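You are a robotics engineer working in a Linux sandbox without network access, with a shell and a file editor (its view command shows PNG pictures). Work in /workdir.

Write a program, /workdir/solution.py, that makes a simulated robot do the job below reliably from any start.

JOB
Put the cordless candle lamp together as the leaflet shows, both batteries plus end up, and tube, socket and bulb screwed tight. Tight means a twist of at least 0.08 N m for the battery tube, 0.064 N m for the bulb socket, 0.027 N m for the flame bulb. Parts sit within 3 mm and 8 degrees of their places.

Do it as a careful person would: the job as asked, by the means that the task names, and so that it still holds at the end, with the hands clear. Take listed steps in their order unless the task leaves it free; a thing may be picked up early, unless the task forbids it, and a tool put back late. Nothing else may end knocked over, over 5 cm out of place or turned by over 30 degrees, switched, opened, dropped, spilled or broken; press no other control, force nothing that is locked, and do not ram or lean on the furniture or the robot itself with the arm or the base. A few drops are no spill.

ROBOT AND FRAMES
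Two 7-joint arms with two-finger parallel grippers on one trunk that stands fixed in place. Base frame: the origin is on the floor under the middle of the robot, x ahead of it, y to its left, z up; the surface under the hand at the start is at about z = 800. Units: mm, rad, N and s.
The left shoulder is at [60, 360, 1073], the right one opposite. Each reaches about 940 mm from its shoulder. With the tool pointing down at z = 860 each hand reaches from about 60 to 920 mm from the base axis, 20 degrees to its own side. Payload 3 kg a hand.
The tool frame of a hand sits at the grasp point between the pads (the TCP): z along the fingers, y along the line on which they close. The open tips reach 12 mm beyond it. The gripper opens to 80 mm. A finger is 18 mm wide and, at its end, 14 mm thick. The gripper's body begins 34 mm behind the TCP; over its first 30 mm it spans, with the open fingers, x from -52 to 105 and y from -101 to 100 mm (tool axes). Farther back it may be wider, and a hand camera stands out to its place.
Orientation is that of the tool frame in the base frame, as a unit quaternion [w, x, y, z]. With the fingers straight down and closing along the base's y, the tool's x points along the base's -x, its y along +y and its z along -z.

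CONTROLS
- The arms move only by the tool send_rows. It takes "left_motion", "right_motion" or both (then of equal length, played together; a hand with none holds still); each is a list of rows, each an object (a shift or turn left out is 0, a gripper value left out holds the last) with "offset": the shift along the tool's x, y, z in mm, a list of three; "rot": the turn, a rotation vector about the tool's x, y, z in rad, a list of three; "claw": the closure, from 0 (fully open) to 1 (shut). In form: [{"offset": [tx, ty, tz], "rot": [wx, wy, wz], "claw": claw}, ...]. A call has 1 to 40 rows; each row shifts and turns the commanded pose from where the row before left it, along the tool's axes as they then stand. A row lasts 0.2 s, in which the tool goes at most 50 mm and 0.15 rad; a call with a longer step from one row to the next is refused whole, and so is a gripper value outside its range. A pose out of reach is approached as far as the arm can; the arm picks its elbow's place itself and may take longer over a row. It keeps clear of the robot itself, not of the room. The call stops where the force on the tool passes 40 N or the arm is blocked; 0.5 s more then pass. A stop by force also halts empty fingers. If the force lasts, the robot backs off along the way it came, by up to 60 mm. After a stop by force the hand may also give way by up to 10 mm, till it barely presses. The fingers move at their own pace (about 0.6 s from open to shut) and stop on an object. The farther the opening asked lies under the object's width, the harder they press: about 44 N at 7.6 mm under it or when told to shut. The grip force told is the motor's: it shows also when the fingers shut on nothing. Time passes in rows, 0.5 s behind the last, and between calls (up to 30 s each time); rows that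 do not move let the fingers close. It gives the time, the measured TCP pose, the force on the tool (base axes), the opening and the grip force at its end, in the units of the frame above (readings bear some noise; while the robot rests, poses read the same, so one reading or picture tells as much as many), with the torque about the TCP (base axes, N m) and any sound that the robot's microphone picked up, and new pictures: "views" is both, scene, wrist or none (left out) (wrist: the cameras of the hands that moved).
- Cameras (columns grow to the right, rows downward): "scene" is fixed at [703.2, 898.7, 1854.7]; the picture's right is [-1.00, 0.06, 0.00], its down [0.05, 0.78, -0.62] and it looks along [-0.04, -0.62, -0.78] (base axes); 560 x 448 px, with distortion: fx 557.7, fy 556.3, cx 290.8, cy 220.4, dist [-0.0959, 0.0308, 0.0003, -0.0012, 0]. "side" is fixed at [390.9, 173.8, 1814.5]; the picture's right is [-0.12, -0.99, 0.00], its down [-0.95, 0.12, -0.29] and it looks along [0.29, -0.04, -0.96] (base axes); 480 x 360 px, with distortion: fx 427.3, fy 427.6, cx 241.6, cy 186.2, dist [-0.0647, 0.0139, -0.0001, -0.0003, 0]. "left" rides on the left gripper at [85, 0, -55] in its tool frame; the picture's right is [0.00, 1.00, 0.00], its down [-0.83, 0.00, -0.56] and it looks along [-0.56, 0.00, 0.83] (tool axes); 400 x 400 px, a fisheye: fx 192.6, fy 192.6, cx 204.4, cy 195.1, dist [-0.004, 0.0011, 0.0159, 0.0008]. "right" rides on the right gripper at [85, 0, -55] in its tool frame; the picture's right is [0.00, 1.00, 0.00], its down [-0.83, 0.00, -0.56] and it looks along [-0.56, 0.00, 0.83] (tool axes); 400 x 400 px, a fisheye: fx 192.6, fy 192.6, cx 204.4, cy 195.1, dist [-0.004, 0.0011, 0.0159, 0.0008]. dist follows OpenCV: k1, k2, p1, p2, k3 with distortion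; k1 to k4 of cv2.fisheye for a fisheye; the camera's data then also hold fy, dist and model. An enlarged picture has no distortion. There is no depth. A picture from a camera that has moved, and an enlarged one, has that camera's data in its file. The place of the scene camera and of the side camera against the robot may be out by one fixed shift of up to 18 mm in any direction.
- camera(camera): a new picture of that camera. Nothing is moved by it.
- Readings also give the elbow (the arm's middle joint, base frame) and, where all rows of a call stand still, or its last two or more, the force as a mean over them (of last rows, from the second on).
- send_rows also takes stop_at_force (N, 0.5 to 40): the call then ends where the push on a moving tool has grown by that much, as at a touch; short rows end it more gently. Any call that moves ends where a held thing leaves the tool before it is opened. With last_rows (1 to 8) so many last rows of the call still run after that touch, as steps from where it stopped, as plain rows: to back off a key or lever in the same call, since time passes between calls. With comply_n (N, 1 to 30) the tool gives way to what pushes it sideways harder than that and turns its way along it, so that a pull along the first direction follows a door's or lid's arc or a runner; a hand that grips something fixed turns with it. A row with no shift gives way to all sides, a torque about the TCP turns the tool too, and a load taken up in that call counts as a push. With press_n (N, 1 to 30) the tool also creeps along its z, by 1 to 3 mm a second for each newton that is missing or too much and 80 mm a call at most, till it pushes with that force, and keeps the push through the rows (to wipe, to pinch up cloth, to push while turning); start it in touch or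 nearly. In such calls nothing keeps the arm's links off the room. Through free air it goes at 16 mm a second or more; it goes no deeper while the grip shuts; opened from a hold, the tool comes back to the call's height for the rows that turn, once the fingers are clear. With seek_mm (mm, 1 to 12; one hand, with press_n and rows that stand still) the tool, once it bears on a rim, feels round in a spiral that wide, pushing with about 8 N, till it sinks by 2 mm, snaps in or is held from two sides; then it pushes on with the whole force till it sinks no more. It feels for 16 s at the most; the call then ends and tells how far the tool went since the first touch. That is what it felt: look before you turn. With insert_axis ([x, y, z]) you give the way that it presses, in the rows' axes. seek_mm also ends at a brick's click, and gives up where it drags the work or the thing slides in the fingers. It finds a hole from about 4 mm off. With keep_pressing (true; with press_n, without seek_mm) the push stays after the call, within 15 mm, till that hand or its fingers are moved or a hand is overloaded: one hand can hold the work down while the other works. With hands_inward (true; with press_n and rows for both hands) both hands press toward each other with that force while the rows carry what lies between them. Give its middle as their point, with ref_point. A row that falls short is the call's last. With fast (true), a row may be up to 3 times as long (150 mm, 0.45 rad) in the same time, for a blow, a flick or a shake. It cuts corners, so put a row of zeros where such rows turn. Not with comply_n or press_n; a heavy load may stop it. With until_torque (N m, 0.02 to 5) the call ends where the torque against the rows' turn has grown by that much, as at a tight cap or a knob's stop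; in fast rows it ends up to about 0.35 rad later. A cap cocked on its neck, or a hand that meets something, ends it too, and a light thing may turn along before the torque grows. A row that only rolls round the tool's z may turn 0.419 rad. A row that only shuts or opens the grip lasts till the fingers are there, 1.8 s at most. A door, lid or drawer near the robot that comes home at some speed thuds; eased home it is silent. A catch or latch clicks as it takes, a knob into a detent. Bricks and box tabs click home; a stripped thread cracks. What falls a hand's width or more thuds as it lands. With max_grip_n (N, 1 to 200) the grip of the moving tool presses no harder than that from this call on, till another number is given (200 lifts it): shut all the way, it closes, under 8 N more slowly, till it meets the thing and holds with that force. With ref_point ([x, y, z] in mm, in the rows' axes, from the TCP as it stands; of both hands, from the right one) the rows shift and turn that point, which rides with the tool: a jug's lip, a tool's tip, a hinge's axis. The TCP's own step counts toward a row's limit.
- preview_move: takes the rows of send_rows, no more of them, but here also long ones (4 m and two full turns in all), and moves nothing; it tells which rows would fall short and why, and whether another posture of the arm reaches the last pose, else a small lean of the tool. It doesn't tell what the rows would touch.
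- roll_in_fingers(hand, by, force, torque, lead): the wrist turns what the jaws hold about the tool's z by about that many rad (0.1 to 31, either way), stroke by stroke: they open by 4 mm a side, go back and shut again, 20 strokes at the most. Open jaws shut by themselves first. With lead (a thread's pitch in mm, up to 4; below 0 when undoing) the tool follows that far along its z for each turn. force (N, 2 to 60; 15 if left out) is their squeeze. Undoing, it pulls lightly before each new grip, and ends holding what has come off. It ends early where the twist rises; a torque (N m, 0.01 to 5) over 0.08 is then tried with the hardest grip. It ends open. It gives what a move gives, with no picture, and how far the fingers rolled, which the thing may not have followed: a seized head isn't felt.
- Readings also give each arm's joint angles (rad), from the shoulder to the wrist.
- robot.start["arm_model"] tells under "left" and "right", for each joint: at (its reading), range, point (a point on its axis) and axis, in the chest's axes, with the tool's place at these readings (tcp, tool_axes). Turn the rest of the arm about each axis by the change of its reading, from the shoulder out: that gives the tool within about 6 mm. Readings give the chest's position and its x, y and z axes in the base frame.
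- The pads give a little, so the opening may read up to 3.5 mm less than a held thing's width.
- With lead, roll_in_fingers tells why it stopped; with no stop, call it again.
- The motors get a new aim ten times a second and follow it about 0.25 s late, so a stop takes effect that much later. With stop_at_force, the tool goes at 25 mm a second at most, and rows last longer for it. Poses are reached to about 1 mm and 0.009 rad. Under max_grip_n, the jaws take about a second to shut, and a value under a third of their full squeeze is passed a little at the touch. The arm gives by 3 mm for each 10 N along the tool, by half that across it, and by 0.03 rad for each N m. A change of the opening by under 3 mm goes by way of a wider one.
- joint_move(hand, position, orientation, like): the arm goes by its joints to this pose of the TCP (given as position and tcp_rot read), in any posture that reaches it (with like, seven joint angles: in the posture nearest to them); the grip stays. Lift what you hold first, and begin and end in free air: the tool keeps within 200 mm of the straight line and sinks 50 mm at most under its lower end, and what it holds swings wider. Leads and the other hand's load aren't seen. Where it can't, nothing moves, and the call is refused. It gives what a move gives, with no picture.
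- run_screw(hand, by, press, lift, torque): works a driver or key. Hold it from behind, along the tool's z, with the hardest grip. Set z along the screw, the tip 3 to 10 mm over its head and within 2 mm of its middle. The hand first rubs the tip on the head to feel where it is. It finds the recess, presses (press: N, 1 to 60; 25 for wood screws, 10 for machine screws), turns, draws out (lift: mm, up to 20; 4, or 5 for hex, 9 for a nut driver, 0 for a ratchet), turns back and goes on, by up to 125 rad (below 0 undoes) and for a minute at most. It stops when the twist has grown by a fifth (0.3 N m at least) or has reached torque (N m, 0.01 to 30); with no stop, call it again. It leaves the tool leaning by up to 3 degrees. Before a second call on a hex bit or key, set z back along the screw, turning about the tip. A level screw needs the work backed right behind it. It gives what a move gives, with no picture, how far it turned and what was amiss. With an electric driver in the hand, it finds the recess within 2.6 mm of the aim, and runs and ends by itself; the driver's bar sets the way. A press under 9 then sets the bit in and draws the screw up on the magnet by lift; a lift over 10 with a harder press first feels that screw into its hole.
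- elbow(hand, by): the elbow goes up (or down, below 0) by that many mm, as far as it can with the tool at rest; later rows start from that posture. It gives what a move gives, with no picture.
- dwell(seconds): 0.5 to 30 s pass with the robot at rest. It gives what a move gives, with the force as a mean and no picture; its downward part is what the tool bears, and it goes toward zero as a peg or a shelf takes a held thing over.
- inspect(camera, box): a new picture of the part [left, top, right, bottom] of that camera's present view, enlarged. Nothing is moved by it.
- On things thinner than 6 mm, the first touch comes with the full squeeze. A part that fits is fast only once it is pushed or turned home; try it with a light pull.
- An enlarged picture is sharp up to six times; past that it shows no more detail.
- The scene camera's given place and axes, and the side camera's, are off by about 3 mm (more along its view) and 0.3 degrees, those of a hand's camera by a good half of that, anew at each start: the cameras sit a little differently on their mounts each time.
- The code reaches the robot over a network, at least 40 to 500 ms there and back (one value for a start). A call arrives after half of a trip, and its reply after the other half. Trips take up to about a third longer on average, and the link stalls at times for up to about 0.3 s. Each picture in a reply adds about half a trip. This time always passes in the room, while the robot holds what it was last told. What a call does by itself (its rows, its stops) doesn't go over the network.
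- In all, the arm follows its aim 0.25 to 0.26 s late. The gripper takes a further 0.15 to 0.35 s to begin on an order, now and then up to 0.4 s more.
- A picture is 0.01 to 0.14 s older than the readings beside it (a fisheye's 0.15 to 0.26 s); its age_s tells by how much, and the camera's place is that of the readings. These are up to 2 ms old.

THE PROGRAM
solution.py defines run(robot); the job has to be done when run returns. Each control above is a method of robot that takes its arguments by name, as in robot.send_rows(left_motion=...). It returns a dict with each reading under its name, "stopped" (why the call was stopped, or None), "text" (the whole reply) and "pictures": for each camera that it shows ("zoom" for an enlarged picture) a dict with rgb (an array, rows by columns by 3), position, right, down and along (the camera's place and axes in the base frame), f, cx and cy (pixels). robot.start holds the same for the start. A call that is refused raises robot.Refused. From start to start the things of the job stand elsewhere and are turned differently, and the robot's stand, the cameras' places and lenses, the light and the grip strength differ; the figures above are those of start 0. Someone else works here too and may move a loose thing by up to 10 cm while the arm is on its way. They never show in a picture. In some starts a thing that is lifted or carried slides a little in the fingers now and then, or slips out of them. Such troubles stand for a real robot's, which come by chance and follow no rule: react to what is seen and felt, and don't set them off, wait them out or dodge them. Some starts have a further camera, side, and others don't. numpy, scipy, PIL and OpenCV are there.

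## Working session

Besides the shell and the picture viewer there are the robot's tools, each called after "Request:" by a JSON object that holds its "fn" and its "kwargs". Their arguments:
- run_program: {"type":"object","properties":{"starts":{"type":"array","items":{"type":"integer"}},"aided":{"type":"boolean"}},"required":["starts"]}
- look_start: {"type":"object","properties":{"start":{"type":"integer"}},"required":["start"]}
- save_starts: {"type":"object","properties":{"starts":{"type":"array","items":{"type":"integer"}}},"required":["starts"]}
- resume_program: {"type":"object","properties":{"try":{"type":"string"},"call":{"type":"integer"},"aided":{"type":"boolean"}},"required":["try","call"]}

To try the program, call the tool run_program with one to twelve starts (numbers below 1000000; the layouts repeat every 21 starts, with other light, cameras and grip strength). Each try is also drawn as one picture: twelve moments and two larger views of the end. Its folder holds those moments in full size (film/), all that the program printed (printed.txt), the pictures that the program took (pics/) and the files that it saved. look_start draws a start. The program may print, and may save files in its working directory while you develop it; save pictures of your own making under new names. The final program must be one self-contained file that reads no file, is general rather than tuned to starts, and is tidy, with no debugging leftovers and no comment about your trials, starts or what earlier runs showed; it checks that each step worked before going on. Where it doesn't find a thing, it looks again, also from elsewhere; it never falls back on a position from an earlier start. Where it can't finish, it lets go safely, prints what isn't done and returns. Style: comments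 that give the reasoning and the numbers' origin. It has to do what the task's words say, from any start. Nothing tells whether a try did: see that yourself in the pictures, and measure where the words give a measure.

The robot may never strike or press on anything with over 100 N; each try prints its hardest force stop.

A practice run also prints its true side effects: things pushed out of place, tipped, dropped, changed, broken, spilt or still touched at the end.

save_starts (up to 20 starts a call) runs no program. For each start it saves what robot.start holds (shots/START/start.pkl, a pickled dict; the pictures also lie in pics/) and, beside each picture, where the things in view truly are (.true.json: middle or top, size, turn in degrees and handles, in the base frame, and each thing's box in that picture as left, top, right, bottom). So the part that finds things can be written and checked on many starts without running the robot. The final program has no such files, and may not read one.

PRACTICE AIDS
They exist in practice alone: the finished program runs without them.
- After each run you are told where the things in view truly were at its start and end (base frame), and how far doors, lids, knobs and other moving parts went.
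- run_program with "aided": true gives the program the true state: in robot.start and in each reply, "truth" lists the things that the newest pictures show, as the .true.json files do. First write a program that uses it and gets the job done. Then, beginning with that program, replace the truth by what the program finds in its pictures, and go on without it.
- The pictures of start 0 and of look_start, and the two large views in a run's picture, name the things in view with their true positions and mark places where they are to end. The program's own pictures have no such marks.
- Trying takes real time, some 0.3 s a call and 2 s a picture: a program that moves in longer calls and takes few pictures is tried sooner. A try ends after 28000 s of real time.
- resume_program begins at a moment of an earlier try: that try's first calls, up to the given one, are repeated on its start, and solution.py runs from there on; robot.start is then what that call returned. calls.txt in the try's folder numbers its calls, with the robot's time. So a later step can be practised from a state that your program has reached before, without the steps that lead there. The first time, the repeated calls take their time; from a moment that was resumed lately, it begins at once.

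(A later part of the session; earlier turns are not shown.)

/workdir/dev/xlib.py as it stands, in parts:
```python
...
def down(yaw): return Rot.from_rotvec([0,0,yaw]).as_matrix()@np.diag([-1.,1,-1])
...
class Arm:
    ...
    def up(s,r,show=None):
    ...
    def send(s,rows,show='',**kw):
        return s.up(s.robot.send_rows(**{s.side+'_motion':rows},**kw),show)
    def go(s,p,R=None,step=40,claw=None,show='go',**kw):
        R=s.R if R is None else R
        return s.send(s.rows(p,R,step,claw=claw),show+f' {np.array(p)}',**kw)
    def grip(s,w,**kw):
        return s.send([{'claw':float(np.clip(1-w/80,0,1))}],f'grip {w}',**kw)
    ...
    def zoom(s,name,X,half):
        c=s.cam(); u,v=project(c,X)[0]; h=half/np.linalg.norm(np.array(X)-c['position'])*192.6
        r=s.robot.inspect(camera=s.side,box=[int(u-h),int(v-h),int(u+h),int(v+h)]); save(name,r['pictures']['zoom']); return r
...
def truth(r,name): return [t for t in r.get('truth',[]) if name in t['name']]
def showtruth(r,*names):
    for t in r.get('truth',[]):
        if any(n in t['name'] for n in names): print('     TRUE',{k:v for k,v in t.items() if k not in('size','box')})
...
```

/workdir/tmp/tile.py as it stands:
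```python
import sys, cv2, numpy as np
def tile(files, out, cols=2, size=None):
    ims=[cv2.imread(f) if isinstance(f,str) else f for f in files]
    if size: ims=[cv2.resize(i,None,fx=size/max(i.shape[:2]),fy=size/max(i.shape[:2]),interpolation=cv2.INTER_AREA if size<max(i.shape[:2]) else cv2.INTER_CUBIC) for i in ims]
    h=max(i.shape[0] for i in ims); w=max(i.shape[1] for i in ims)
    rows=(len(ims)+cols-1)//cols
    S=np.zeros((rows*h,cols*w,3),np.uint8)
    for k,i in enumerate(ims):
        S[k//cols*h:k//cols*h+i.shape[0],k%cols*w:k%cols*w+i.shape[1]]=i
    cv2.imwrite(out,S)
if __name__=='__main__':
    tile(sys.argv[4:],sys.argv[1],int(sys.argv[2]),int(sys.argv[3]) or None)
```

```bash
cd /workdir; cd runs/004_start5; head -4 printed.txt | cut -c1-200; python3 ../../tmp/tile.py ../../tmp/a.png 4 0 w1.png pad0.png t0.png t1.png t2.png l0.png s0.png s1.png; python3 -c "
import pickle
for n in ['pad0','t0','t1','t2','s0','s1','w1']:
    p=pickle.load(open(n+'.pkl','rb')); print(n,{k:v for k,v in p.items() if k!='rgb'})"
```

```text
[go [ 450  400 1150]] t=2.0 p=[ 450.2  400.7 1149.1] rv=[-0.004, -0.002, -0.002] F=[-0.1 -0.1  0.7] T=[0.04, 0.0, 0.0] w=80.0 g=0.1 stop=None []
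[go [ 578.   98. 1000.]] t=4.8 p=[ 579.7   98.4 1000.3] rv=[-0.004, 0.002, -0.002] F=[ 0.2 -0.5  1.5] T=[0.03, 0.0, 0.01] w=39.7 g=0.0 stop=None []
[go [578.  98. 950.]] t=6.1 p=[577.5  98.2 950.8] rv=[0.0, 0.0, 0.0] F=[ 0.3  0.  -0.5] T=[0.01, 0.0, 0.0] w=39.7 g=0.1 stop=None []
[go [578.  98. 910.]] t=7.5 p=[578.   98.2 909. ] rv=[0.0, 0.0, 0.0] F=[ 0.4  0.2 -0.8] T=[0.02, 0.01, 0.01] w=39.7 g=0.1 stop=None []
pad0 {'position': array([ 493.7,  100. , 1055.4]), 'right': array([ 1.e-04,  1.e+00, -1.e-03]), 'down': array([8.283e-01, 5.000e-04, 5.603e-01]), 'along': array([ 5.603e-01, -8.000e-04, -8.283e-01]), 'f': 888.7, 'cx': -7.2, 'cy': -196.7, 'age_s': 0.166}
t0 {'position': array([ 491.9,   99.6, 1005.9]), 'right': array([8.e-04, 1.e+00, 0.e+00]), 'down': array([ 8.275e-01, -7.000e-04,  5.614e-01]), 'along': array([ 5.614e-01, -4.000e-04, -8.275e-01]), 'f': 910.1, 'cx': 204.6, 'cy': 20.0, 'age_s': 0.168}
t1 {'position': array([ 491.2,   99. , 1094.7]), 'right': array([ 4.e-04,  1.e+00, -0.e+00]), 'down': array([ 8.276e-01, -4.000e-04,  5.612e-01]), 'along': array([ 5.612e-01, -3.000e-04, -8.276e-01]), 'f': 527.3, 'cx': 201.2, 'cy': -52.2, 'age_s': 0.155}
t2 {'position': array([ 608.7,  -79.9, 1013. ]), 'right': array([6.e-04, 1.e+00, 3.e-04]), 'down': array([ 8.275e-01, -7.000e-04,  5.615e-01]), 'along': array([ 5.615e-01, -1.000e-04, -8.275e-01]), 'f': 907.4, 'cx': 196.8, 'cy': 341.5, 'age_s': 0.171}
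s0 {'position': array([463.4, 245.1, 888.2]), 'right': array([8.105e-01, 5.858e-01, 7.000e-04]), 'down': array([-0.0129,  0.0167,  0.9998]), 'along': array([ 0.5856, -0.8103,  0.0211]), 'f': 1492.2, 'cx': 219.1, 'cy': 384.0, 'age_s': 0.233}
s1 {'position': array([463.4, 244.8, 888.5]), 'right': array([8.103e-01, 5.860e-01, 4.000e-04]), 'down': array([-0.0133,  0.0176,  0.9997]), 'along': array([ 0.5859, -0.8101,  0.0221]), 'f': 1492.2, 'cx': 219.1, 'cy': 384.0, 'age_s': 0.242}
w1 {'position': array([ 491.7,   99.6, 1006. ]), 'right': array([9.e-04, 1.e+00, 3.e-04]), 'down': array([ 0.8274, -0.0009,  0.5616]), 'along': array([ 5.616e-01, -2.000e-04, -8.274e-01]), 'f': 192.6, 'cx': 204.4, 'cy': 195.1, 'fy': 192.6, 'dist': array([-0.004 ,  0.0011,  0.0159,  0.0008]), 'model': 'fisheye', 'age_s': 0.174}
```

View /workdir/tmp/a.png

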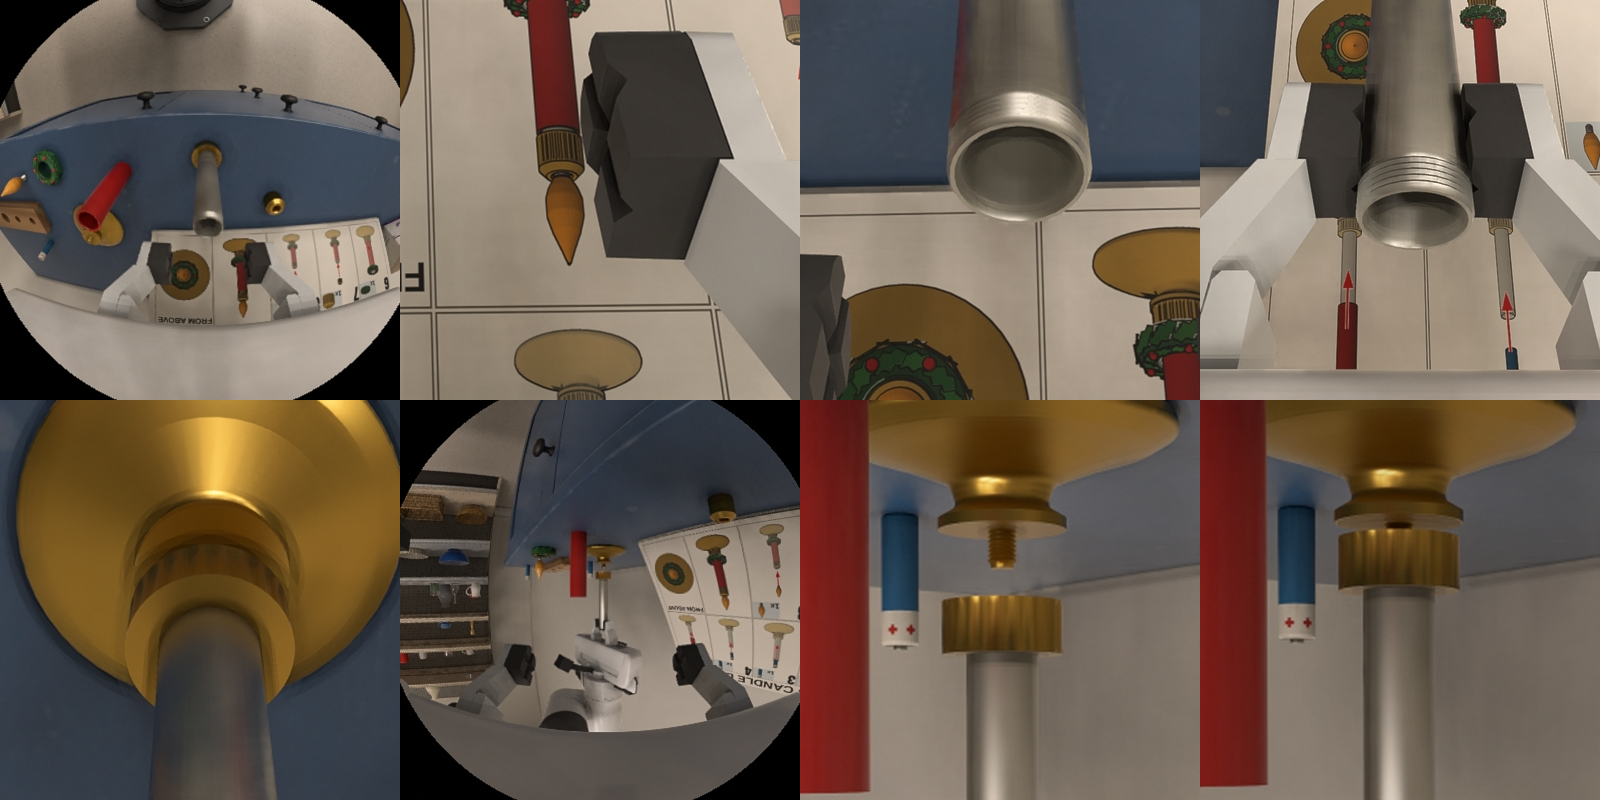

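```bash
cd /workdir; cat >> dev/xlib.py <<'E'
def resume(robot):
    robot.start=robot.dwell(seconds=0.5)
    return Arm(robot,'left'),Arm(robot,'right')
E
cat > dev/x1.py <<'E'
def run(robot):
    L,R=resume(robot)
    foot=[694,-80,820]
    for i in range(4):
        t=time.time()
        R.up(robot.roll_in_fingers(hand='right',by=6.3,force=20,lead=1.25,torque=0.12),'roll')
        showtruth(L.zoom(f's{i}',[foot[0],foot[1],850],50),'tube','foot')
        print(R.q)
    print({k:v for k,v in R.r.items() if not k.startswith(('left','right','text','chest'))})
E
cat dev/xlib.py dev/x1.py > solution.py
```

```text
(no output)
```

Request:
{"fn": "resume_program", "kwargs": {"try": "004_start5", "call": 19, "aided": true}}

```text
start 5: the program ran to its end; ended at 127 s after 9 calls; force stops 0; side effects: none; picture: runs/005_start5/film.png
truly, at the start (base frame, mm): weighted lamp foot middle [694.0, -80.0, 820.0], turned 140.0 degrees; battery middle [606.0, -380.0, 825.0], turned 35.0 degrees; battery middle [757.0, -235.0, 825.0], turned 28.0 degrees; candle sleeve middle [598.0, -8.0, 848.0], turned -86.0 degrees; holly ring middle [582.0, -133.0, 808.0], turned -93.0 degrees; battery tube middle [578.0, 98.0, 860.0], turned -167.0 degrees; bulb socket middle [641.0, 187.0, 811.0], turned 104.0 degrees; flame bulb middle [596.0, -207.0, 829.0], turned 53.0 degrees; leaflet middle [787.0, 229.0, 933.0], turned -88.0 degrees; drilled parts block middle [680.0, -300.0, 810.0], turned -90.0 degrees; top wrapping sideboard drawer middle [674.0, 250.0, 630.0], slid to 0.0 (shut 0.0, open 308.0)
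truly, at the end (base frame, mm): weighted lamp foot middle [694.0, -81.0, 820.0], turned 107.0 degrees; battery middle [606.0, -380.0, 825.0], turned 35.0 degrees; battery middle [757.0, -235.0, 825.0], turned 28.0 degrees; candle sleeve middle [598.0, -8.0, 848.0], turned -86.0 degrees; holly ring middle [582.0, -133.0, 808.0], turned -93.0 degrees; battery tube middle [694.0, -81.0, 890.0], turned 166.0 degrees; bulb socket middle [641.0, 187.0, 811.0], turned 104.0 degrees; flame bulb middle [596.0, -207.0, 829.0], turned 53.0 degrees; drilled parts block middle [680.0, -300.0, 810.0], turned -90.0 degrees; leaflet middle [787.0, 229.0, 933.0], turned -88.0 degrees; top wrapping sideboard drawer middle [674.0, 250.0, 630.0], slid to 0.0 (shut 0.0, open 308.0)
truly, parts that move: top wrapping sideboard drawer slides from 0 (shut) to 308 (open) mm: 0 at the start, 0 to 0 on the way, 0 at the end
{'name': 'battery tube', 'centre': [694.0, -82.0, 890.0], 'yaw': -168.0, 'tilt': 0, 'foot_top_z': [830.0, 950.0]}
[ 0.34  0.58  0.09  1.59 -0.07  0.98  0.51]
[roll] t=127.1 p=[695.2 -81.8 939.1] rv=[-0.004, -0.004, -0.493] F=[ 0.8  0.7 -0.3] T=[-0.01, -0.04, 0.0] w=29.3 g=0.2 stop=the twist at the wrist rose to the torque asked for ['fingers rolled: 0.297', 'strokes: 2', 'stopped: the twist at the wrist rose to the torque asked for']
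     TRUE {'name': 'weighted lamp foot', 'centre': [694.0, -81.0, 820.0], 'yaw': 107.0, 'tilt': 0, 'foot_top_z': [800.0, 840.0]}
     TRUE {'name': 'battery tube', 'centre': [694.0, -81.0, 890.0], 'yaw': 166.0, 'tilt': 0, 'foot_top_z': [830.0, 950.0]}
[ 0.4   0.57  0.02  1.59 -0.02  0.97  0.92]
{'stopped': 'the twist at the wrist rose to the torque asked for', 'clock': 127.1, 'fingers rolled': 0.297, 'strokes': 2, 'truth': [{'name': 'weighted lamp foot', 'centre': [694.0, -81.0, 820.0], 'size': [94.0, 94.0, 40.0], 'yaw': 107.0, 'tilt': 0, 'foot_top_z': [800.0, 840.0]}, {'name': 'battery', 'centre': [606.0, -380.0, 825.0], 'size': [14.0, 14.0, 50.0], 'yaw': 35.0, 'tilt': 0, 'foot_top_z': [800.0, 850.0]}, {'name': 'battery', 'centre': [757.0, -235.0, 825.0], 'size': [14.0, 14.0, 50.0], 'yaw': 28.0, 'tilt': 0, 'foot_top_z': [800.0, 850.0]}, {'name': 'candle sleeve', 'centre': [598.0, -8.0, 848.0], 'size': [25.0, 25.0, 96.0], 'yaw': -86.0, 'tilt': 0, 'foot_top_z': [800.0, 896.0]}, {'name': 'holly ring', 'centre': [582.0, -133.0, 808.0], 'size': [52.0, 52.0, 16.0], 'yaw': -93.0, 'tilt': 0, 'foot_top_z': [800.0, 816.0]}, {'name': 'battery tube', 'centre': [694.0, -81.0, 890.0], 'size': [32.0, 32.0, 120.0], 'yaw': 166.0, 'tilt': 0, 'foot_top_z': [830.0, 950.0]}, {'name': 'bulb socket', 'centre': [641.0, 187.0, 811.0], 'size': [26.0, 26.0, 22.0], 'yaw': 104.0, 'tilt': 0, 'foot_top_z': [800.0, 822.0]}, {'name': 'flame bulb', 'centre': [596.0, -207.0, 829.0], 'size': [21.0, 21.0, 59.0], 'yaw': 53.0, 'tilt': 0, 'foot_top_z': [800.0, 859.0]}, {'name': 'drilled parts block', 'centre': [680.0, -300.0, 810.0], 'size': [200.0, 60.0, 20.0], 'yaw': -90.0, 'tilt': 0, 'foot_top_z': [800.0, 820.0]}, {'name': 'leaflet', 'centre': [787.0, 229.0, 933.0], 'size': [420.0, 193.0, 265.0], 'yaw': -88.0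, 'tilt': 0, 'foot_top_z': [800.0, 1065.0]}, {'name': 'top wrapping sideboard drawer', 'centre': [674.0, 250.0, 630.0], 'handles': [[518.0, 250.0, 660.0]], 'moves': 'slides', 'axis': [-1.0, 0.0, 0.0], 'now': 0.0, 'shut_open': [0.0, 308.0]}], 'pictures': {}}
```

```bash
cd /workdir; cd runs/005_start5; cut -c1-330 printed.txt | head -16; cat calls.txt | tail -12
```

```text
[roll] t=57.6 p=[696.2 -80.5 941.6] rv=[-0.004, -0.006, -0.02] F=[ 0.2 -0.1  0.2] T=[0.02, 0.0, -0.04] w=29.3 g=0.0 stop=None ['fingers rolled: 6.301', 'strokes: 3']
     TRUE {'name': 'weighted lamp foot', 'centre': [696.0, -81.0, 820.0], 'yaw': 126.0, 'tilt': 0, 'foot_top_z': [800.0, 840.0]}
     TRUE {'name': 'battery tube', 'centre': [696.0, -81.0, 893.0], 'yaw': -166.0, 'tilt': 0, 'foot_top_z': [833.0, 953.0]}
[ 0.26  0.58  0.18  1.58 -0.13  0.98  0.51]
[roll] t=85.5 p=[696.2 -81.1 940.2] rv=[-0.004, 0.0, -0.036] F=[-0.1 -0.5  0. ] T=[0.01, -0.03, 0.02] w=29.3 g=0.1 stop=None ['fingers rolled: 6.301', 'strokes: 3']
     TRUE {'name': 'weighted lamp foot', 'centre': [696.0, -81.0, 820.0], 'yaw': 125.0, 'tilt': 0, 'foot_top_z': [800.0, 840.0]}
     TRUE {'name': 'battery tube', 'centre': [696.0, -81.0, 891.0], 'yaw': -167.0, 'tilt': 0, 'foot_top_z': [831.0, 951.0]}
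[ 0.31  0.58  0.13  1.58 -0.09  0.98  0.5 ]
[roll] t=113.7 p=[695.  -81.3 939.2] rv=[-0.008, 0.0, -0.056] F=[ 0.  -0.2  0. ] T=[-0.01, -0.01, -0.02] w=29.3 g=0.1 stop=None ['fingers rolled: 6.301', 'strokes: 3']
     TRUE {'name': 'weighted lamp foot', 'centre': [694.0, -82.0, 820.0], 'yaw': 120.0, 'tilt': 0, 'foot_top_z': [800.0, 840.0]}
     TRUE {'name': 'battery tube', 'centre': [694.0, -82.0, 890.0], 'yaw': -168.0, 'tilt': 0, 'foot_top_z': [830.0, 950.0]}
[ 0.34  0.58  0.09  1.59 -0.07  0.98  0.51]
[roll] t=127.1 p=[695.2 -81.8 939.1] rv=[-0.004, -0.004, -0.493] F=[ 0.8  0.7 -0.3] T=[-0.01, -0.04, 0.0] w=29.3 g=0.2 stop=the twist at the wrist rose to the torque asked for ['fingers rolled: 0.297', 'strokes: 2', 'stopped: the twist at the wrist rose to the torque asked for']
     TRUE {'name': 'weighted lamp foot', 'centre': [694.0, -81.0, 820.0], 'yaw': 107.0, 'tilt': 0, 'foot_top_z': [800.0, 840.0]}
     TRUE {'name': 'battery tube', 'centre': [694.0, -81.0, 890.0], 'yaw': 166.0, 'tilt': 0, 'foot_top_z': [830.0, 950.0]}
[ 0.4   0.57  0.02  1.59 -0.02  0.97  0.92]
17 26.6 s inspect
18 29.2 s send_rows
19 29.4 s inspect
20 30.5 s dwell
21 57.6 s roll_in_fingers
22 57.8 s inspect
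23 85.5 s roll_in_fingers
24 85.6 s inspect
25 113.7 s roll_in_fingers
26 113.8 s inspect
27 127.1 s roll_in_fingers
28 127.2 s inspect
```

```bash
cd /workdir; cat >> dev/xlib.py <<'E'
def yaws(r,*names): return [ (t['yaw'],t['centre'],t['tilt']) for n in names for t in truth(r,n)[:1]]
def twist_curve(A,robot,steps,names,press=15,still=6):
    for a in steps:
        kw=dict(press_n=press) if press else {}
        r=A.send([{'rot':[0,0,a]}]+[{}]*still,None,views='wrist',**kw)
        yaw=Rot.from_matrix(A.R@np.diag([-1.,1,-1])).as_rotvec()[2]
        print(f'{a:+.2f} hand {np.degrees(yaw):.1f} z {A.p[2]} Fz {A.f[2]} Tz {A.t[2]}',yaws(r,*names),r['stopped'],r.get('sound',''),[l for l in r['text'].split('\n') if not l.startswith(('left_','right_','chest','clock')) and 'joints allow' not in l])
E
cat > dev/x1.py <<'E'
def run(robot):
    L,R=resume(robot)
    R.go([694,-81,939],down(0.8))
    R.up(robot.dwell(seconds=3),'zero')
    R.grip(0,max_grip_n=200)
    R.up(robot.dwell(seconds=3),'gripped')
    twist_curve(R,robot,[0]+[-0.04]*10+[0.05]*24,['tube','foot'])
E
cat dev/xlib.py dev/x1.py > solution.py
```

```text
(no output)
```

Request:
{"fn": "resume_program", "kwargs": {"try": "005_start5", "call": 28, "aided": true}}

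```text
start 5: the program ran to its end; ended at 211 s after 40 calls; force stops 0; side effects: lamp tube is still touched; picture: runs/006_start5/film.png
truly, at the start (base frame, mm): weighted lamp foot middle [694.0, -80.0, 820.0], turned 140.0 degrees; battery middle [606.0, -380.0, 825.0], turned 35.0 degrees; battery middle [757.0, -235.0, 825.0], turned 28.0 degrees; candle sleeve middle [598.0, -8.0, 848.0], turned -86.0 degrees; holly ring middle [582.0, -133.0, 808.0], turned -93.0 degrees; battery tube middle [578.0, 98.0, 860.0], turned -167.0 degrees; bulb socket middle [641.0, 187.0, 811.0], turned 104.0 degrees; flame bulb middle [596.0, -207.0, 829.0], turned 53.0 degrees; leaflet middle [787.0, 229.0, 933.0], turned -88.0 degrees; drilled parts block middle [680.0, -300.0, 810.0], turned -90.0 degrees; top wrapping sideboard drawer middle [674.0, 250.0, 630.0], slid to 0.0 (shut 0.0, open 308.0)
truly, at the end (base frame, mm): weighted lamp foot middle [696.0, -80.0, 820.0], turned 101.0 degrees; battery middle [606.0, -380.0, 825.0], turned 35.0 degrees; battery middle [757.0, -235.0, 825.0], turned 28.0 degrees; candle sleeve middle [598.0, -8.0, 848.0], turned -86.0 degrees; holly ring middle [582.0, -133.0, 808.0], turned -93.0 degrees; battery tube middle [696.0, -80.0, 890.0], turned 155.0 degrees; bulb socket middle [641.0, 187.0, 811.0], turned 104.0 degrees; flame bulb middle [596.0, -207.0, 829.0], turned 53.0 degrees; drilled parts block middle [680.0, -300.0, 810.0], turned -90.0 degrees; leaflet middle [787.0, 229.0, 933.0], turned -88.0 degrees; top wrapping sideboard drawer middle [674.0, 250.0, 630.0], slid to 0.0 (shut 0.0, open 308.0)
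truly, parts that move: top wrapping sideboard drawer slides from 0 (shut) to 308 (open) mm: 0 at the start, 0 to 0 on the way, 0 at the end
.2 z 939.1 Fz 15.2 Tz 0.07 [(169.0, [696.0, -81.0, 890.0], 0), (103.0, [696.0, -81.0, 820.0], 0)] None  []
+0.05 hand 54.3 z 939.0 Fz 15.1 Tz 0.09 [(166.0, [696.0, -81.0, 890.0], 0), (103.0, [696.0, -81.0, 820.0], 0)] None  []
+0.05 hand 51.4 z 939.1 Fz 14.7 Tz 0.12 [(163.0, [696.0, -81.0, 890.0], 0), (103.0, [696.0, -81.0, 820.0], 0)] None  []
+0.05 hand 48.7 z 939.1 Fz 14.6 Tz 0.08 [(160.0, [696.0, -81.0, 890.0], 0), (103.0, [696.0, -81.0, 820.0], 0)] None  []
+0.05 hand 45.8 z 939.1 Fz 14.5 Tz 0.1 [(158.0, [696.0, -80.0, 890.0], 0), (103.0, [696.0, -81.0, 820.0], 0)] None  []
+0.05 hand 43.1 z 938.9 Fz 14.7 Tz 0.26 [(157.0, [696.0, -81.0, 890.0], 0), (103.0, [696.0, -81.0, 820.0], 0)] None  []
+0.05 hand 40.6 z 938.8 Fz 15.4 Tz 0.21 [(157.0, [696.0, -80.0, 890.0], 0), (103.0, [696.0, -81.0, 820.0], 0)] None  []
+0.05 hand 37.6 z 938.6 Fz 15.7 Tz 0.17 [(157.0, [696.0, -80.0, 890.0], 0), (103.0, [696.0, -81.0, 820.0], 0)] None  []
+0.05 hand 34.8 z 938.3 Fz 15.5 Tz 0.16 [(157.0, [696.0, -80.0, 890.0], 0), (103.0, [696.0, -81.0, 820.0], 0)] None  []
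+0.05 hand 31.7 z 938.1 Fz 15.4 Tz 0.12 [(157.0, [696.0, -80.0, 890.0], 0), (103.0, [696.0, -81.0, 820.0], 0)] None  []
+0.05 hand 28.5 z 937.9 Fz 14.7 Tz 0.05 [(156.0, [696.0, -80.0, 890.0], 0), (102.0, [696.0, -80.0, 820.0], 0)] None  []
+0.05 hand 25.9 z 937.8 Fz 15.4 Tz 0.0 [(156.0, [696.0, -80.0, 890.0], 0), (102.0, [696.0, -80.0, 820.0], 0)] None  []
+0.05 hand 23.0 z 937.6 Fz 15.9 Tz 0.04 [(156.0, [696.0, -80.0, 890.0], 0), (102.0, [696.0, -80.0, 820.0], 0)] None  []
+0.05 hand 20.6 z 937.5 Fz 16.7 Tz 0.23 [(156.0, [696.0, -80.0, 890.0], 0), (102.0, [696.0, -81.0, 820.0], 0)] None  []
+0.05 hand 17.8 z 937.3 Fz 15.7 Tz 0.31 [(156.0, [696.0, -80.0, 890.0], 0), (102.0, [696.0, -80.0, 820.0], 0)] None  []
+0.05 hand 14.6 z 936.8 Fz 16.0 Tz 0.27 [(156.0, [696.0, -80.0, 890.0], 0), (102.0, [696.0, -80.0, 820.0], 0)] None  []
+0.05 hand 11.8 z 936.6 Fz 16.1 Tz 0.21 [(156.0, [696.0, -80.0, 890.0], 0), (102.0, [696.0, -80.0, 820.0], 0)] None  []
+0.05 hand 9.1 z 936.4 Fz 15.8 Tz 0.2 [(156.0, [696.0, -80.0, 890.0], 0), (102.0, [696.0, -80.0, 820.0], 0)] None  []
+0.05 hand 6.1 z 936.4 Fz 14.3 Tz 0.18 [(156.0, [696.0, -80.0, 890.0], 0), (102.0, [696.0, -80.0, 820.0], 0)] None  []
+0.05 hand 3.2 z 936.3 Fz 13.1 Tz 0.19 [(156.0, [696.0, -80.0, 890.0], 0), (102.0, [696.0, -80.0, 820.0], 0)] None  []
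+0.05 hand 0.1 z 936.0 Fz 15.2 Tz 0.06 [(155.0, [696.0, -80.0, 890.0], 0), (101.0, [696.0, -80.0, 820.0], 0)] None  []
```

```bash
cd /workdir; cut -c1-230 runs/006_start5/printed.txt
```

```text
[go [694 -81 939]] t=130.5 p=[694.4 -80.9 939.7] rv=[-0.006, 0.0, 0.797] F=[-0.4 -0.1 -0.6] T=[-0.05, -0.02, -0.03] w=29.2 g=0.0 stop=None []
[zero] t=134.2 p=[694.4 -80.9 939.7] rv=[-0.004, -0.002, 0.792] F=[ 0.7 -0.1  0.3] T=[-0.01, 0.02, -0.02] w=29.2 g=0.1 stop=None []
[grip 0] t=135.3 p=[694.7 -81.3 939.7] rv=[-0.004, -0.002, 0.801] F=[ 1.4 -1.6 -0.5] T=[0.02, 0.02, -0.03] w=18.7 g=40.2 stop=None []
[gripped] t=138.9 p=[694.6 -81.2 939.7] rv=[-0.006, 0.0, 0.801] F=[ 1.2 -1.5 -0.1] T=[-0.02, -0.01, -0.01] w=18.7 g=40.2 stop=None []
+0.00 hand 46.0 z 939.2 Fz 15.8 Tz 0.05 [(160.0, [696.0, -82.0, 890.0], 0), (103.0, [696.0, -82.0, 820.0], 0)] None  []
-0.04 hand 47.9 z 939.2 Fz 15.3 Tz -0.06 [(161.0, [696.0, -82.0, 890.0], 0), (103.0, [696.0, -82.0, 820.0], 0)] None  []
-0.04 hand 50.1 z 939.2 Fz 14.7 Tz -0.09 [(163.0, [696.0, -82.0, 890.0], 0), (103.0, [696.0, -82.0, 820.0], 0)] None  []
-0.04 hand 52.3 z 939.1 Fz 14.7 Tz -0.02 [(165.0, [696.0, -81.0, 890.0], 0), (103.0, [696.0, -82.0, 820.0], 0)] None  []
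-0.04 hand 54.8 z 939.1 Fz 14.7 Tz -0.05 [(168.0, [696.0, -81.0, 890.0], 0), (103.0, [696.0, -81.0, 820.0], 0)] None  []
-0.04 hand 57.1 z 939.1 Fz 14.4 Tz -0.02 [(170.0, [696.0, -81.0, 890.0], 0), (103.0, [696.0, -81.0, 820.0], 0)] None  []
-0.04 hand 59.3 z 939.1 Fz 14.9 Tz -0.01 [(172.0, [696.0, -81.0, 890.0], 0), (103.0, [696.0, -81.0, 820.0], 0)] None  []
-0.04 hand 61.7 z 939.1 Fz 15.4 Tz -0.02 [(174.0, [696.0, -81.0, 890.0], 0), (104.0, [696.0, -81.0, 820.0], 0)] None  []
-0.04 hand 63.8 z 939.1 Fz 14.6 Tz 0.02 [(176.0, [696.0, -81.0, 890.0], 0), (104.0, [696.0, -81.0, 820.0], 0)] None  []
-0.04 hand 66.2 z 939.2 Fz 15.0 Tz -0.02 [(178.0, [696.0, -81.0, 890.0], 0), (104.0, [696.0, -81.0, 820.0], 0)] None  []
-0.04 hand 68.7 z 939.2 Fz 15.6 Tz 0.01 [(-180.0, [696.0, -81.0, 890.0], 0), (104.0, [696.0, -81.0, 820.0], 0)] None  []
+0.05 hand 65.7 z 939.1 Fz 14.7 Tz 0.05 [(178.0, [696.0, -81.0, 890.0], 0), (104.0, [696.0, -81.0, 820.0], 0)] None  []
+0.05 hand 62.9 z 939.1 Fz 15.3 Tz 0.06 [(175.0, [696.0, -81.0, 890.0], 0), (104.0, [696.0, -81.0, 820.0], 0)] None  []
+0.05 hand 60.1 z 939.1 Fz 14.5 Tz 0.06 [(172.0, [696.0, -81.0, 890.0], 0), (103.0, [696.0, -81.0, 820.0], 0)] None  []
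+0.05 hand 57.2 z 939.1 Fz 15.2 Tz 0.07 [(169.0, [696.0, -81.0, 890.0], 0), (103.0, [696.0, -81.0, 820.0], 0)] None  []
+0.05 hand 54.3 z 939.0 Fz 15.1 Tz 0.09 [(166.0, [696.0, -81.0, 890.0], 0), (103.0, [696.0, -81.0, 820.0], 0)] None  []
+0.05 hand 51.4 z 939.1 Fz 14.7 Tz 0.12 [(163.0, [696.0, -81.0, 890.0], 0), (103.0, [696.0, -81.0, 820.0], 0)] None  []
+0.05 hand 48.7 z 939.1 Fz 14.6 Tz 0.08 [(160.0, [696.0, -81.0, 890.0], 0), (103.0, [696.0, -81.0, 820.0], 0)] None  []
+0.05 hand 45.8 z 939.1 Fz 14.5 Tz 0.1 [(158.0, [696.0, -80.0, 890.0], 0), (103.0, [696.0, -81.0, 820.0], 0)] None  []
+0.05 hand 43.1 z 938.9 Fz 14.7 Tz 0.26 [(157.0, [696.0, -81.0, 890.0], 0), (103.0, [696.0, -81.0, 820.0], 0)] None  []
+0.05 hand 40.6 z 938.8 Fz 15.4 Tz 0.21 [(157.0, [696.0, -80.0, 890.0], 0), (103.0, [696.0, -81.0, 820.0], 0)] None  []
+0.05 hand 37.6 z 938.6 Fz 15.7 Tz 0.17 [(157.0, [696.0, -80.0, 890.0], 0), (103.0, [696.0, -81.0, 820.0], 0)] None  []
+0.05 hand 34.8 z 938.3 Fz 15.5 Tz 0.16 [(157.0, [696.0, -80.0, 890.0], 0), (103.0, [696.0, -81.0, 820.0], 0)] None  []
+0.05 hand 31.7 z 938.1 Fz 15.4 Tz 0.12 [(157.0, [696.0, -80.0, 890.0], 0), (103.0, [696.0, -81.0, 820.0], 0)] None  []
+0.05 hand 28.5 z 937.9 Fz 14.7 Tz 0.05 [(156.0, [696.0, -80.0, 890.0], 0), (102.0, [696.0, -80.0, 820.0], 0)] None  []
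+0.05 hand 25.9 z 937.8 Fz 15.4 Tz 0.0 [(156.0, [696.0, -80.0, 890.0], 0), (102.0, [696.0, -80.0, 820.0], 0)] None  []
+0.05 hand 23.0 z 937.6 Fz 15.9 Tz 0.04 [(156.0, [696.0, -80.0, 890.0], 0), (102.0, [696.0, -80.0, 820.0], 0)] None  []
+0.05 hand 20.6 z 937.5 Fz 16.7 Tz 0.23 [(156.0, [696.0, -80.0, 890.0], 0), (102.0, [696.0, -81.0, 820.0], 0)] None  []
+0.05 hand 17.8 z 937.3 Fz 15.7 Tz 0.31 [(156.0, [696.0, -80.0, 890.0], 0), (102.0, [696.0, -80.0, 820.0], 0)] None  []
+0.05 hand 14.6 z 936.8 Fz 16.0 Tz 0.27 [(156.0, [696.0, -80.0, 890.0], 0), (102.0, [696.0, -80.0, 820.0], 0)] None  []
+0.05 hand 11.8 z 936.6 Fz 16.1 Tz 0.21 [(156.0, [696.0, -80.0, 890.0], 0), (102.0, [696.0, -80.0, 820.0], 0)] None  []
+0.05 hand 9.1 z 936.4 Fz 15.8 Tz 0.2 [(156.0, [696.0, -80.0, 890.0], 0), (102.0, [696.0, -80.0, 820.0], 0)] None  []
+0.05 hand 6.1 z 936.4 Fz 14.3 Tz 0.18 [(156.0, [696.0, -80.0, 890.0], 0), (102.0, [696.0, -80.0, 820.0], 0)] None  []
+0.05 hand 3.2 z 936.3 Fz 13.1 Tz 0.19 [(156.0, [696.0, -80.0, 890.0], 0), (102.0, [696.0, -80.0, 820.0], 0)] None  []
+0.05 hand 0.1 z 936.0 Fz 15.2 Tz 0.06 [(155.0, [696.0, -80.0, 890.0], 0), (101.0, [696.0, -80.0, 820.0], 0)] None  []
```

```bash
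cd /workdir; cat >> dev/xlib.py <<'E'
def fine(A,p,R=None,n=4,tol=0.25):
    R=A.R if R is None else R
    for i in range(n):
        A.go(p,R,show='   fine')
        if np.linalg.norm(A.p-p)<tol: break
E
cat > dev/x1.py <<'E'
def run(robot):
    L,R=resume(robot)
    R.go([R.p[0],R.p[1],1010],down(0))
    ax=np.array([694.3,-81.2])
    for b,z in (([606,-380],848),([757,-235],848)):
        R.go([*b,1010],down(0),claw=0.6)
        R.go([*b,880],down(0))
        fine(R,[*b,z],down(0))
        R.grip(0,max_grip_n=20)
        R.go([*b,1010],down(0))
        R.go([*ax,1010],down(0))
        fine(R,[*ax,1002],down(0))
        R.zoom(f'b{b[0]}',[*ax,960],30)
        R.go([*ax,964],down(0),step=5,stop_at_force=4)
        R.grip(24)
        R.go([*ax,1010],down(0))
        showtruth(R.zoom(f'c{b[0]}',[*ax,950],20),'battery','foot')
    b=[598,-8]
    R.go([*b,1010],down(0),claw=0.45)
    R.go([*b,920],down(0))
    fine(R,[*b,888],down(0))
    R.grip(0,max_grip_n=20)
    R.go([*b,1060],down(0))
    R.go([*ax,1060],down(0))
    fine(R,[*ax,1045],down(0))
    R.zoom(f'sl',[*ax,960],30)
    R.go([*ax,925],down(0),step=5,stop_at_force=4)
    R.grip(36)
    R.go([*ax,1010],down(0))
    showtruth(L.zoom(f'sl2',[*ax,900],80),'sleeve','battery','foot')
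    b=[582,-133]
    R.go([*b,1010],down(0),claw=0.0)
    R.go([*b,850],down(0))
    fine(R,[*b,814],down(0))
    R.grip(0,max_grip_n=20)
    R.go([*b,990],down(0))
    R.go([*ax,990],down(0))
    fine(R,[*ax,970],down(0))
    R.zoom(f'ri',[*ax,960],40)
    R.go([*ax,922],down(0),step=5,stop_at_force=4)
    L.zoom(f'ri1',[*ax,900],80)
    R.grip(64)
    R.go([*ax,1010],down(0))
    showtruth(L.zoom(f'ri2',[*ax,900],80),'ring','sleeve','foot')
E
cat dev/xlib.py dev/x1.py > solution.py
```

```text
(no output)
```

Request:
{"fn": "resume_program", "kwargs": {"try": "005_start5", "call": 28, "aided": true}}

```text
start 5: the program ran to its end; ended at 208 s after 73 calls; force stops 2, the hardest at 43 N; side effects: none; picture: runs/007_start5/film.png
truly, at the start (base frame, mm): weighted lamp foot middle [694.0, -80.0, 820.0], turned 140.0 degrees; battery middle [606.0, -380.0, 825.0], turned 35.0 degrees; battery middle [757.0, -235.0, 825.0], turned 28.0 degrees; candle sleeve middle [598.0, -8.0, 848.0], turned -86.0 degrees; holly ring middle [582.0, -133.0, 808.0], turned -93.0 degrees; battery tube middle [578.0, 98.0, 860.0], turned -167.0 degrees; bulb socket middle [641.0, 187.0, 811.0], turned 104.0 degrees; flame bulb middle [596.0, -207.0, 829.0], turned 53.0 degrees; leaflet middle [787.0, 229.0, 933.0], turned -88.0 degrees; drilled parts block middle [680.0, -300.0, 810.0], turned -90.0 degrees; top wrapping sideboard drawer middle [674.0, 250.0, 630.0], slid to 0.0 (shut 0.0, open 308.0)
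truly, at the end (base frame, mm): weighted lamp foot middle [696.0, -82.0, 820.0], turned 103.0 degrees; battery middle [696.0, -82.0, 873.0], turned 23.0 degrees; battery middle [817.0, -103.0, 807.0], turned -33.0 degrees; candle sleeve middle [654.0, -159.0, 813.0], turned 66.0 degrees; holly ring middle [693.0, -81.0, 852.0], turned -95.0 degrees; battery tube middle [696.0, -82.0, 890.0], turned 160.0 degrees; bulb socket middle [641.0, 187.0, 811.0], turned 104.0 degrees; flame bulb middle [597.0, -207.0, 829.0], turned 53.0 degrees; leaflet middle [787.0, 229.0, 933.0], turned -88.0 degrees; drilled parts block middle [680.0, -300.0, 810.0], turned -90.0 degrees; top wrapping sideboard drawer middle [674.0, 250.0, 630.0], slid to 0.0 (shut 0.0, open 308.0)
truly, parts that move: top wrapping sideboard drawer slides from 0 (shut) to 308 (open) mm: 0 at the start, 0 to 0 on the way, 0 at the end; right wrapping sideboard door turns from 0 (shut) to 108 (open) degrees: 0 at the start, 0 to 0 on the way, 0 at the end
er the stop); the commanded pose is now the measured one ['stops so far: 2, the hardest at 43 N', 'stopped in row 1 (right hand): the force on the tool passed its limit at 43 N (the readings are from after the stop); the commanded pose is now the measured one']
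[grip 0] t=195.4 p=[ 585.6 -132.7  822.8] rv=[-0.026, -0.006, 0.002] F=[ 0.4 -0.1  5.1] T=[-0.39, -0.09, -0.02] w=51.6 g=18.4 stop=None ['stops so far: 2, the hardest at 43 N']
[go [ 582 -133  990]] t=197.0 p=[ 581.8 -134.3  987.9] rv=[0.008, -0.002, -0.004] F=[ 0.1 -0.3 -1.1] T=[0.0, 0.02, -0.03] w=51.6 g=19.4 stop=None ['stops so far: 2, the hardest at 43 N']
[go [694.3 -81.2 990. ]] t=198.6 p=[694.3 -81.7 990.3] rv=[0.006, 0.002, -0.004] F=[-0.2  0.6 -0.6] T=[0.02, -0.02, 0.0] w=51.6 g=18.3 stop=None ['stops so far: 2, the hardest at 43 N']
[   fine [694.3 -81.2 970. ]] t=199.4 p=[694.1 -81.4 970.3] rv=[-0.002, -0.006, 0.006] F=[-0.4 -0.1 -0.4] T=[0.0, 0.03, -0.02] w=51.6 g=18.9 stop=None ['stops so far: 2, the hardest at 43 N']
[   fine [694.3 -81.2 970. ]] t=200.2 p=[694.6 -80.9 970.4] rv=[-0.006, 0.002, -0.004] F=[0.7 0.1 0.2] T=[0.02, 0.01, 0.01] w=51.6 g=18.1 stop=None ['stops so far: 2, the hardest at 43 N']
[   fine [694.3 -81.2 970. ]] t=201.2 p=[694.1 -81.1 969. ] rv=[0.006, 0.002, -0.004] F=[-0.2 -0.7  1.1] T=[-0.03, -0.02, -0.02] w=51.6 g=18.6 stop=None ['stops so far: 2, the hardest at 43 N']
[   fine [694.3 -81.2 970. ]] t=202.0 p=[694.1 -81.2 970.1] rv=[-0.002, -0.004, 0.006] F=[0.1 0.8 0.6] T=[0.02, 0.01, -0.02] w=51.6 g=18.5 stop=None ['stops so far: 2, the hardest at 43 N']
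[go [694.3 -81.2 922. ]] t=204.8 p=[694.6 -81.2 922.9] rv=[0.0, 0.008, 0.006] F=[ 2.8 -0.6  1.3] T=[0.03, -0.02, 0.06] w=51.6 g=18.6 stop=None ['stops so far: 2, the hardest at 43 N']
[grip 64] t=206.6 p=[694.1 -80.8 922.5] rv=[0.0, 0.006, -0.004] F=[ 0.7  0.3 -0.3] T=[-0.02, -0.01, 0.02] w=64.5 g=0.1 stop=None ['stops so far: 2, the hardest at 43 N']
[go [ 694.3  -81.2 1010. ]] t=207.8 p=[ 694.2  -81.5 1009.2] rv=[-0.002, -0.004, 0.006] F=[ 0.2  0.  -0.7] T=[-0.01, 0.05, -0.02] w=64.5 g=0.1 stop=None ['stops so far: 2, the hardest at 43 N']
     TRUE {'name': 'weighted lamp foot', 'centre': [696.0, -82.0, 820.0], 'yaw': 103.0, 'tilt': 0, 'foot_top_z': [800.0, 840.0]}
     TRUE {'name': 'candle sleeve', 'centre': [654.0, -159.0, 813.0], 'yaw': 66.0, 'tilt': 90, 'foot_top_z': [795.0, 830.0]}
     TRUE {'name': 'holly ring', 'centre': [693.0, -81.0, 852.0], 'yaw': -95.0, 'tilt': 0, 'foot_top_z': [844.0, 861.0]}
```

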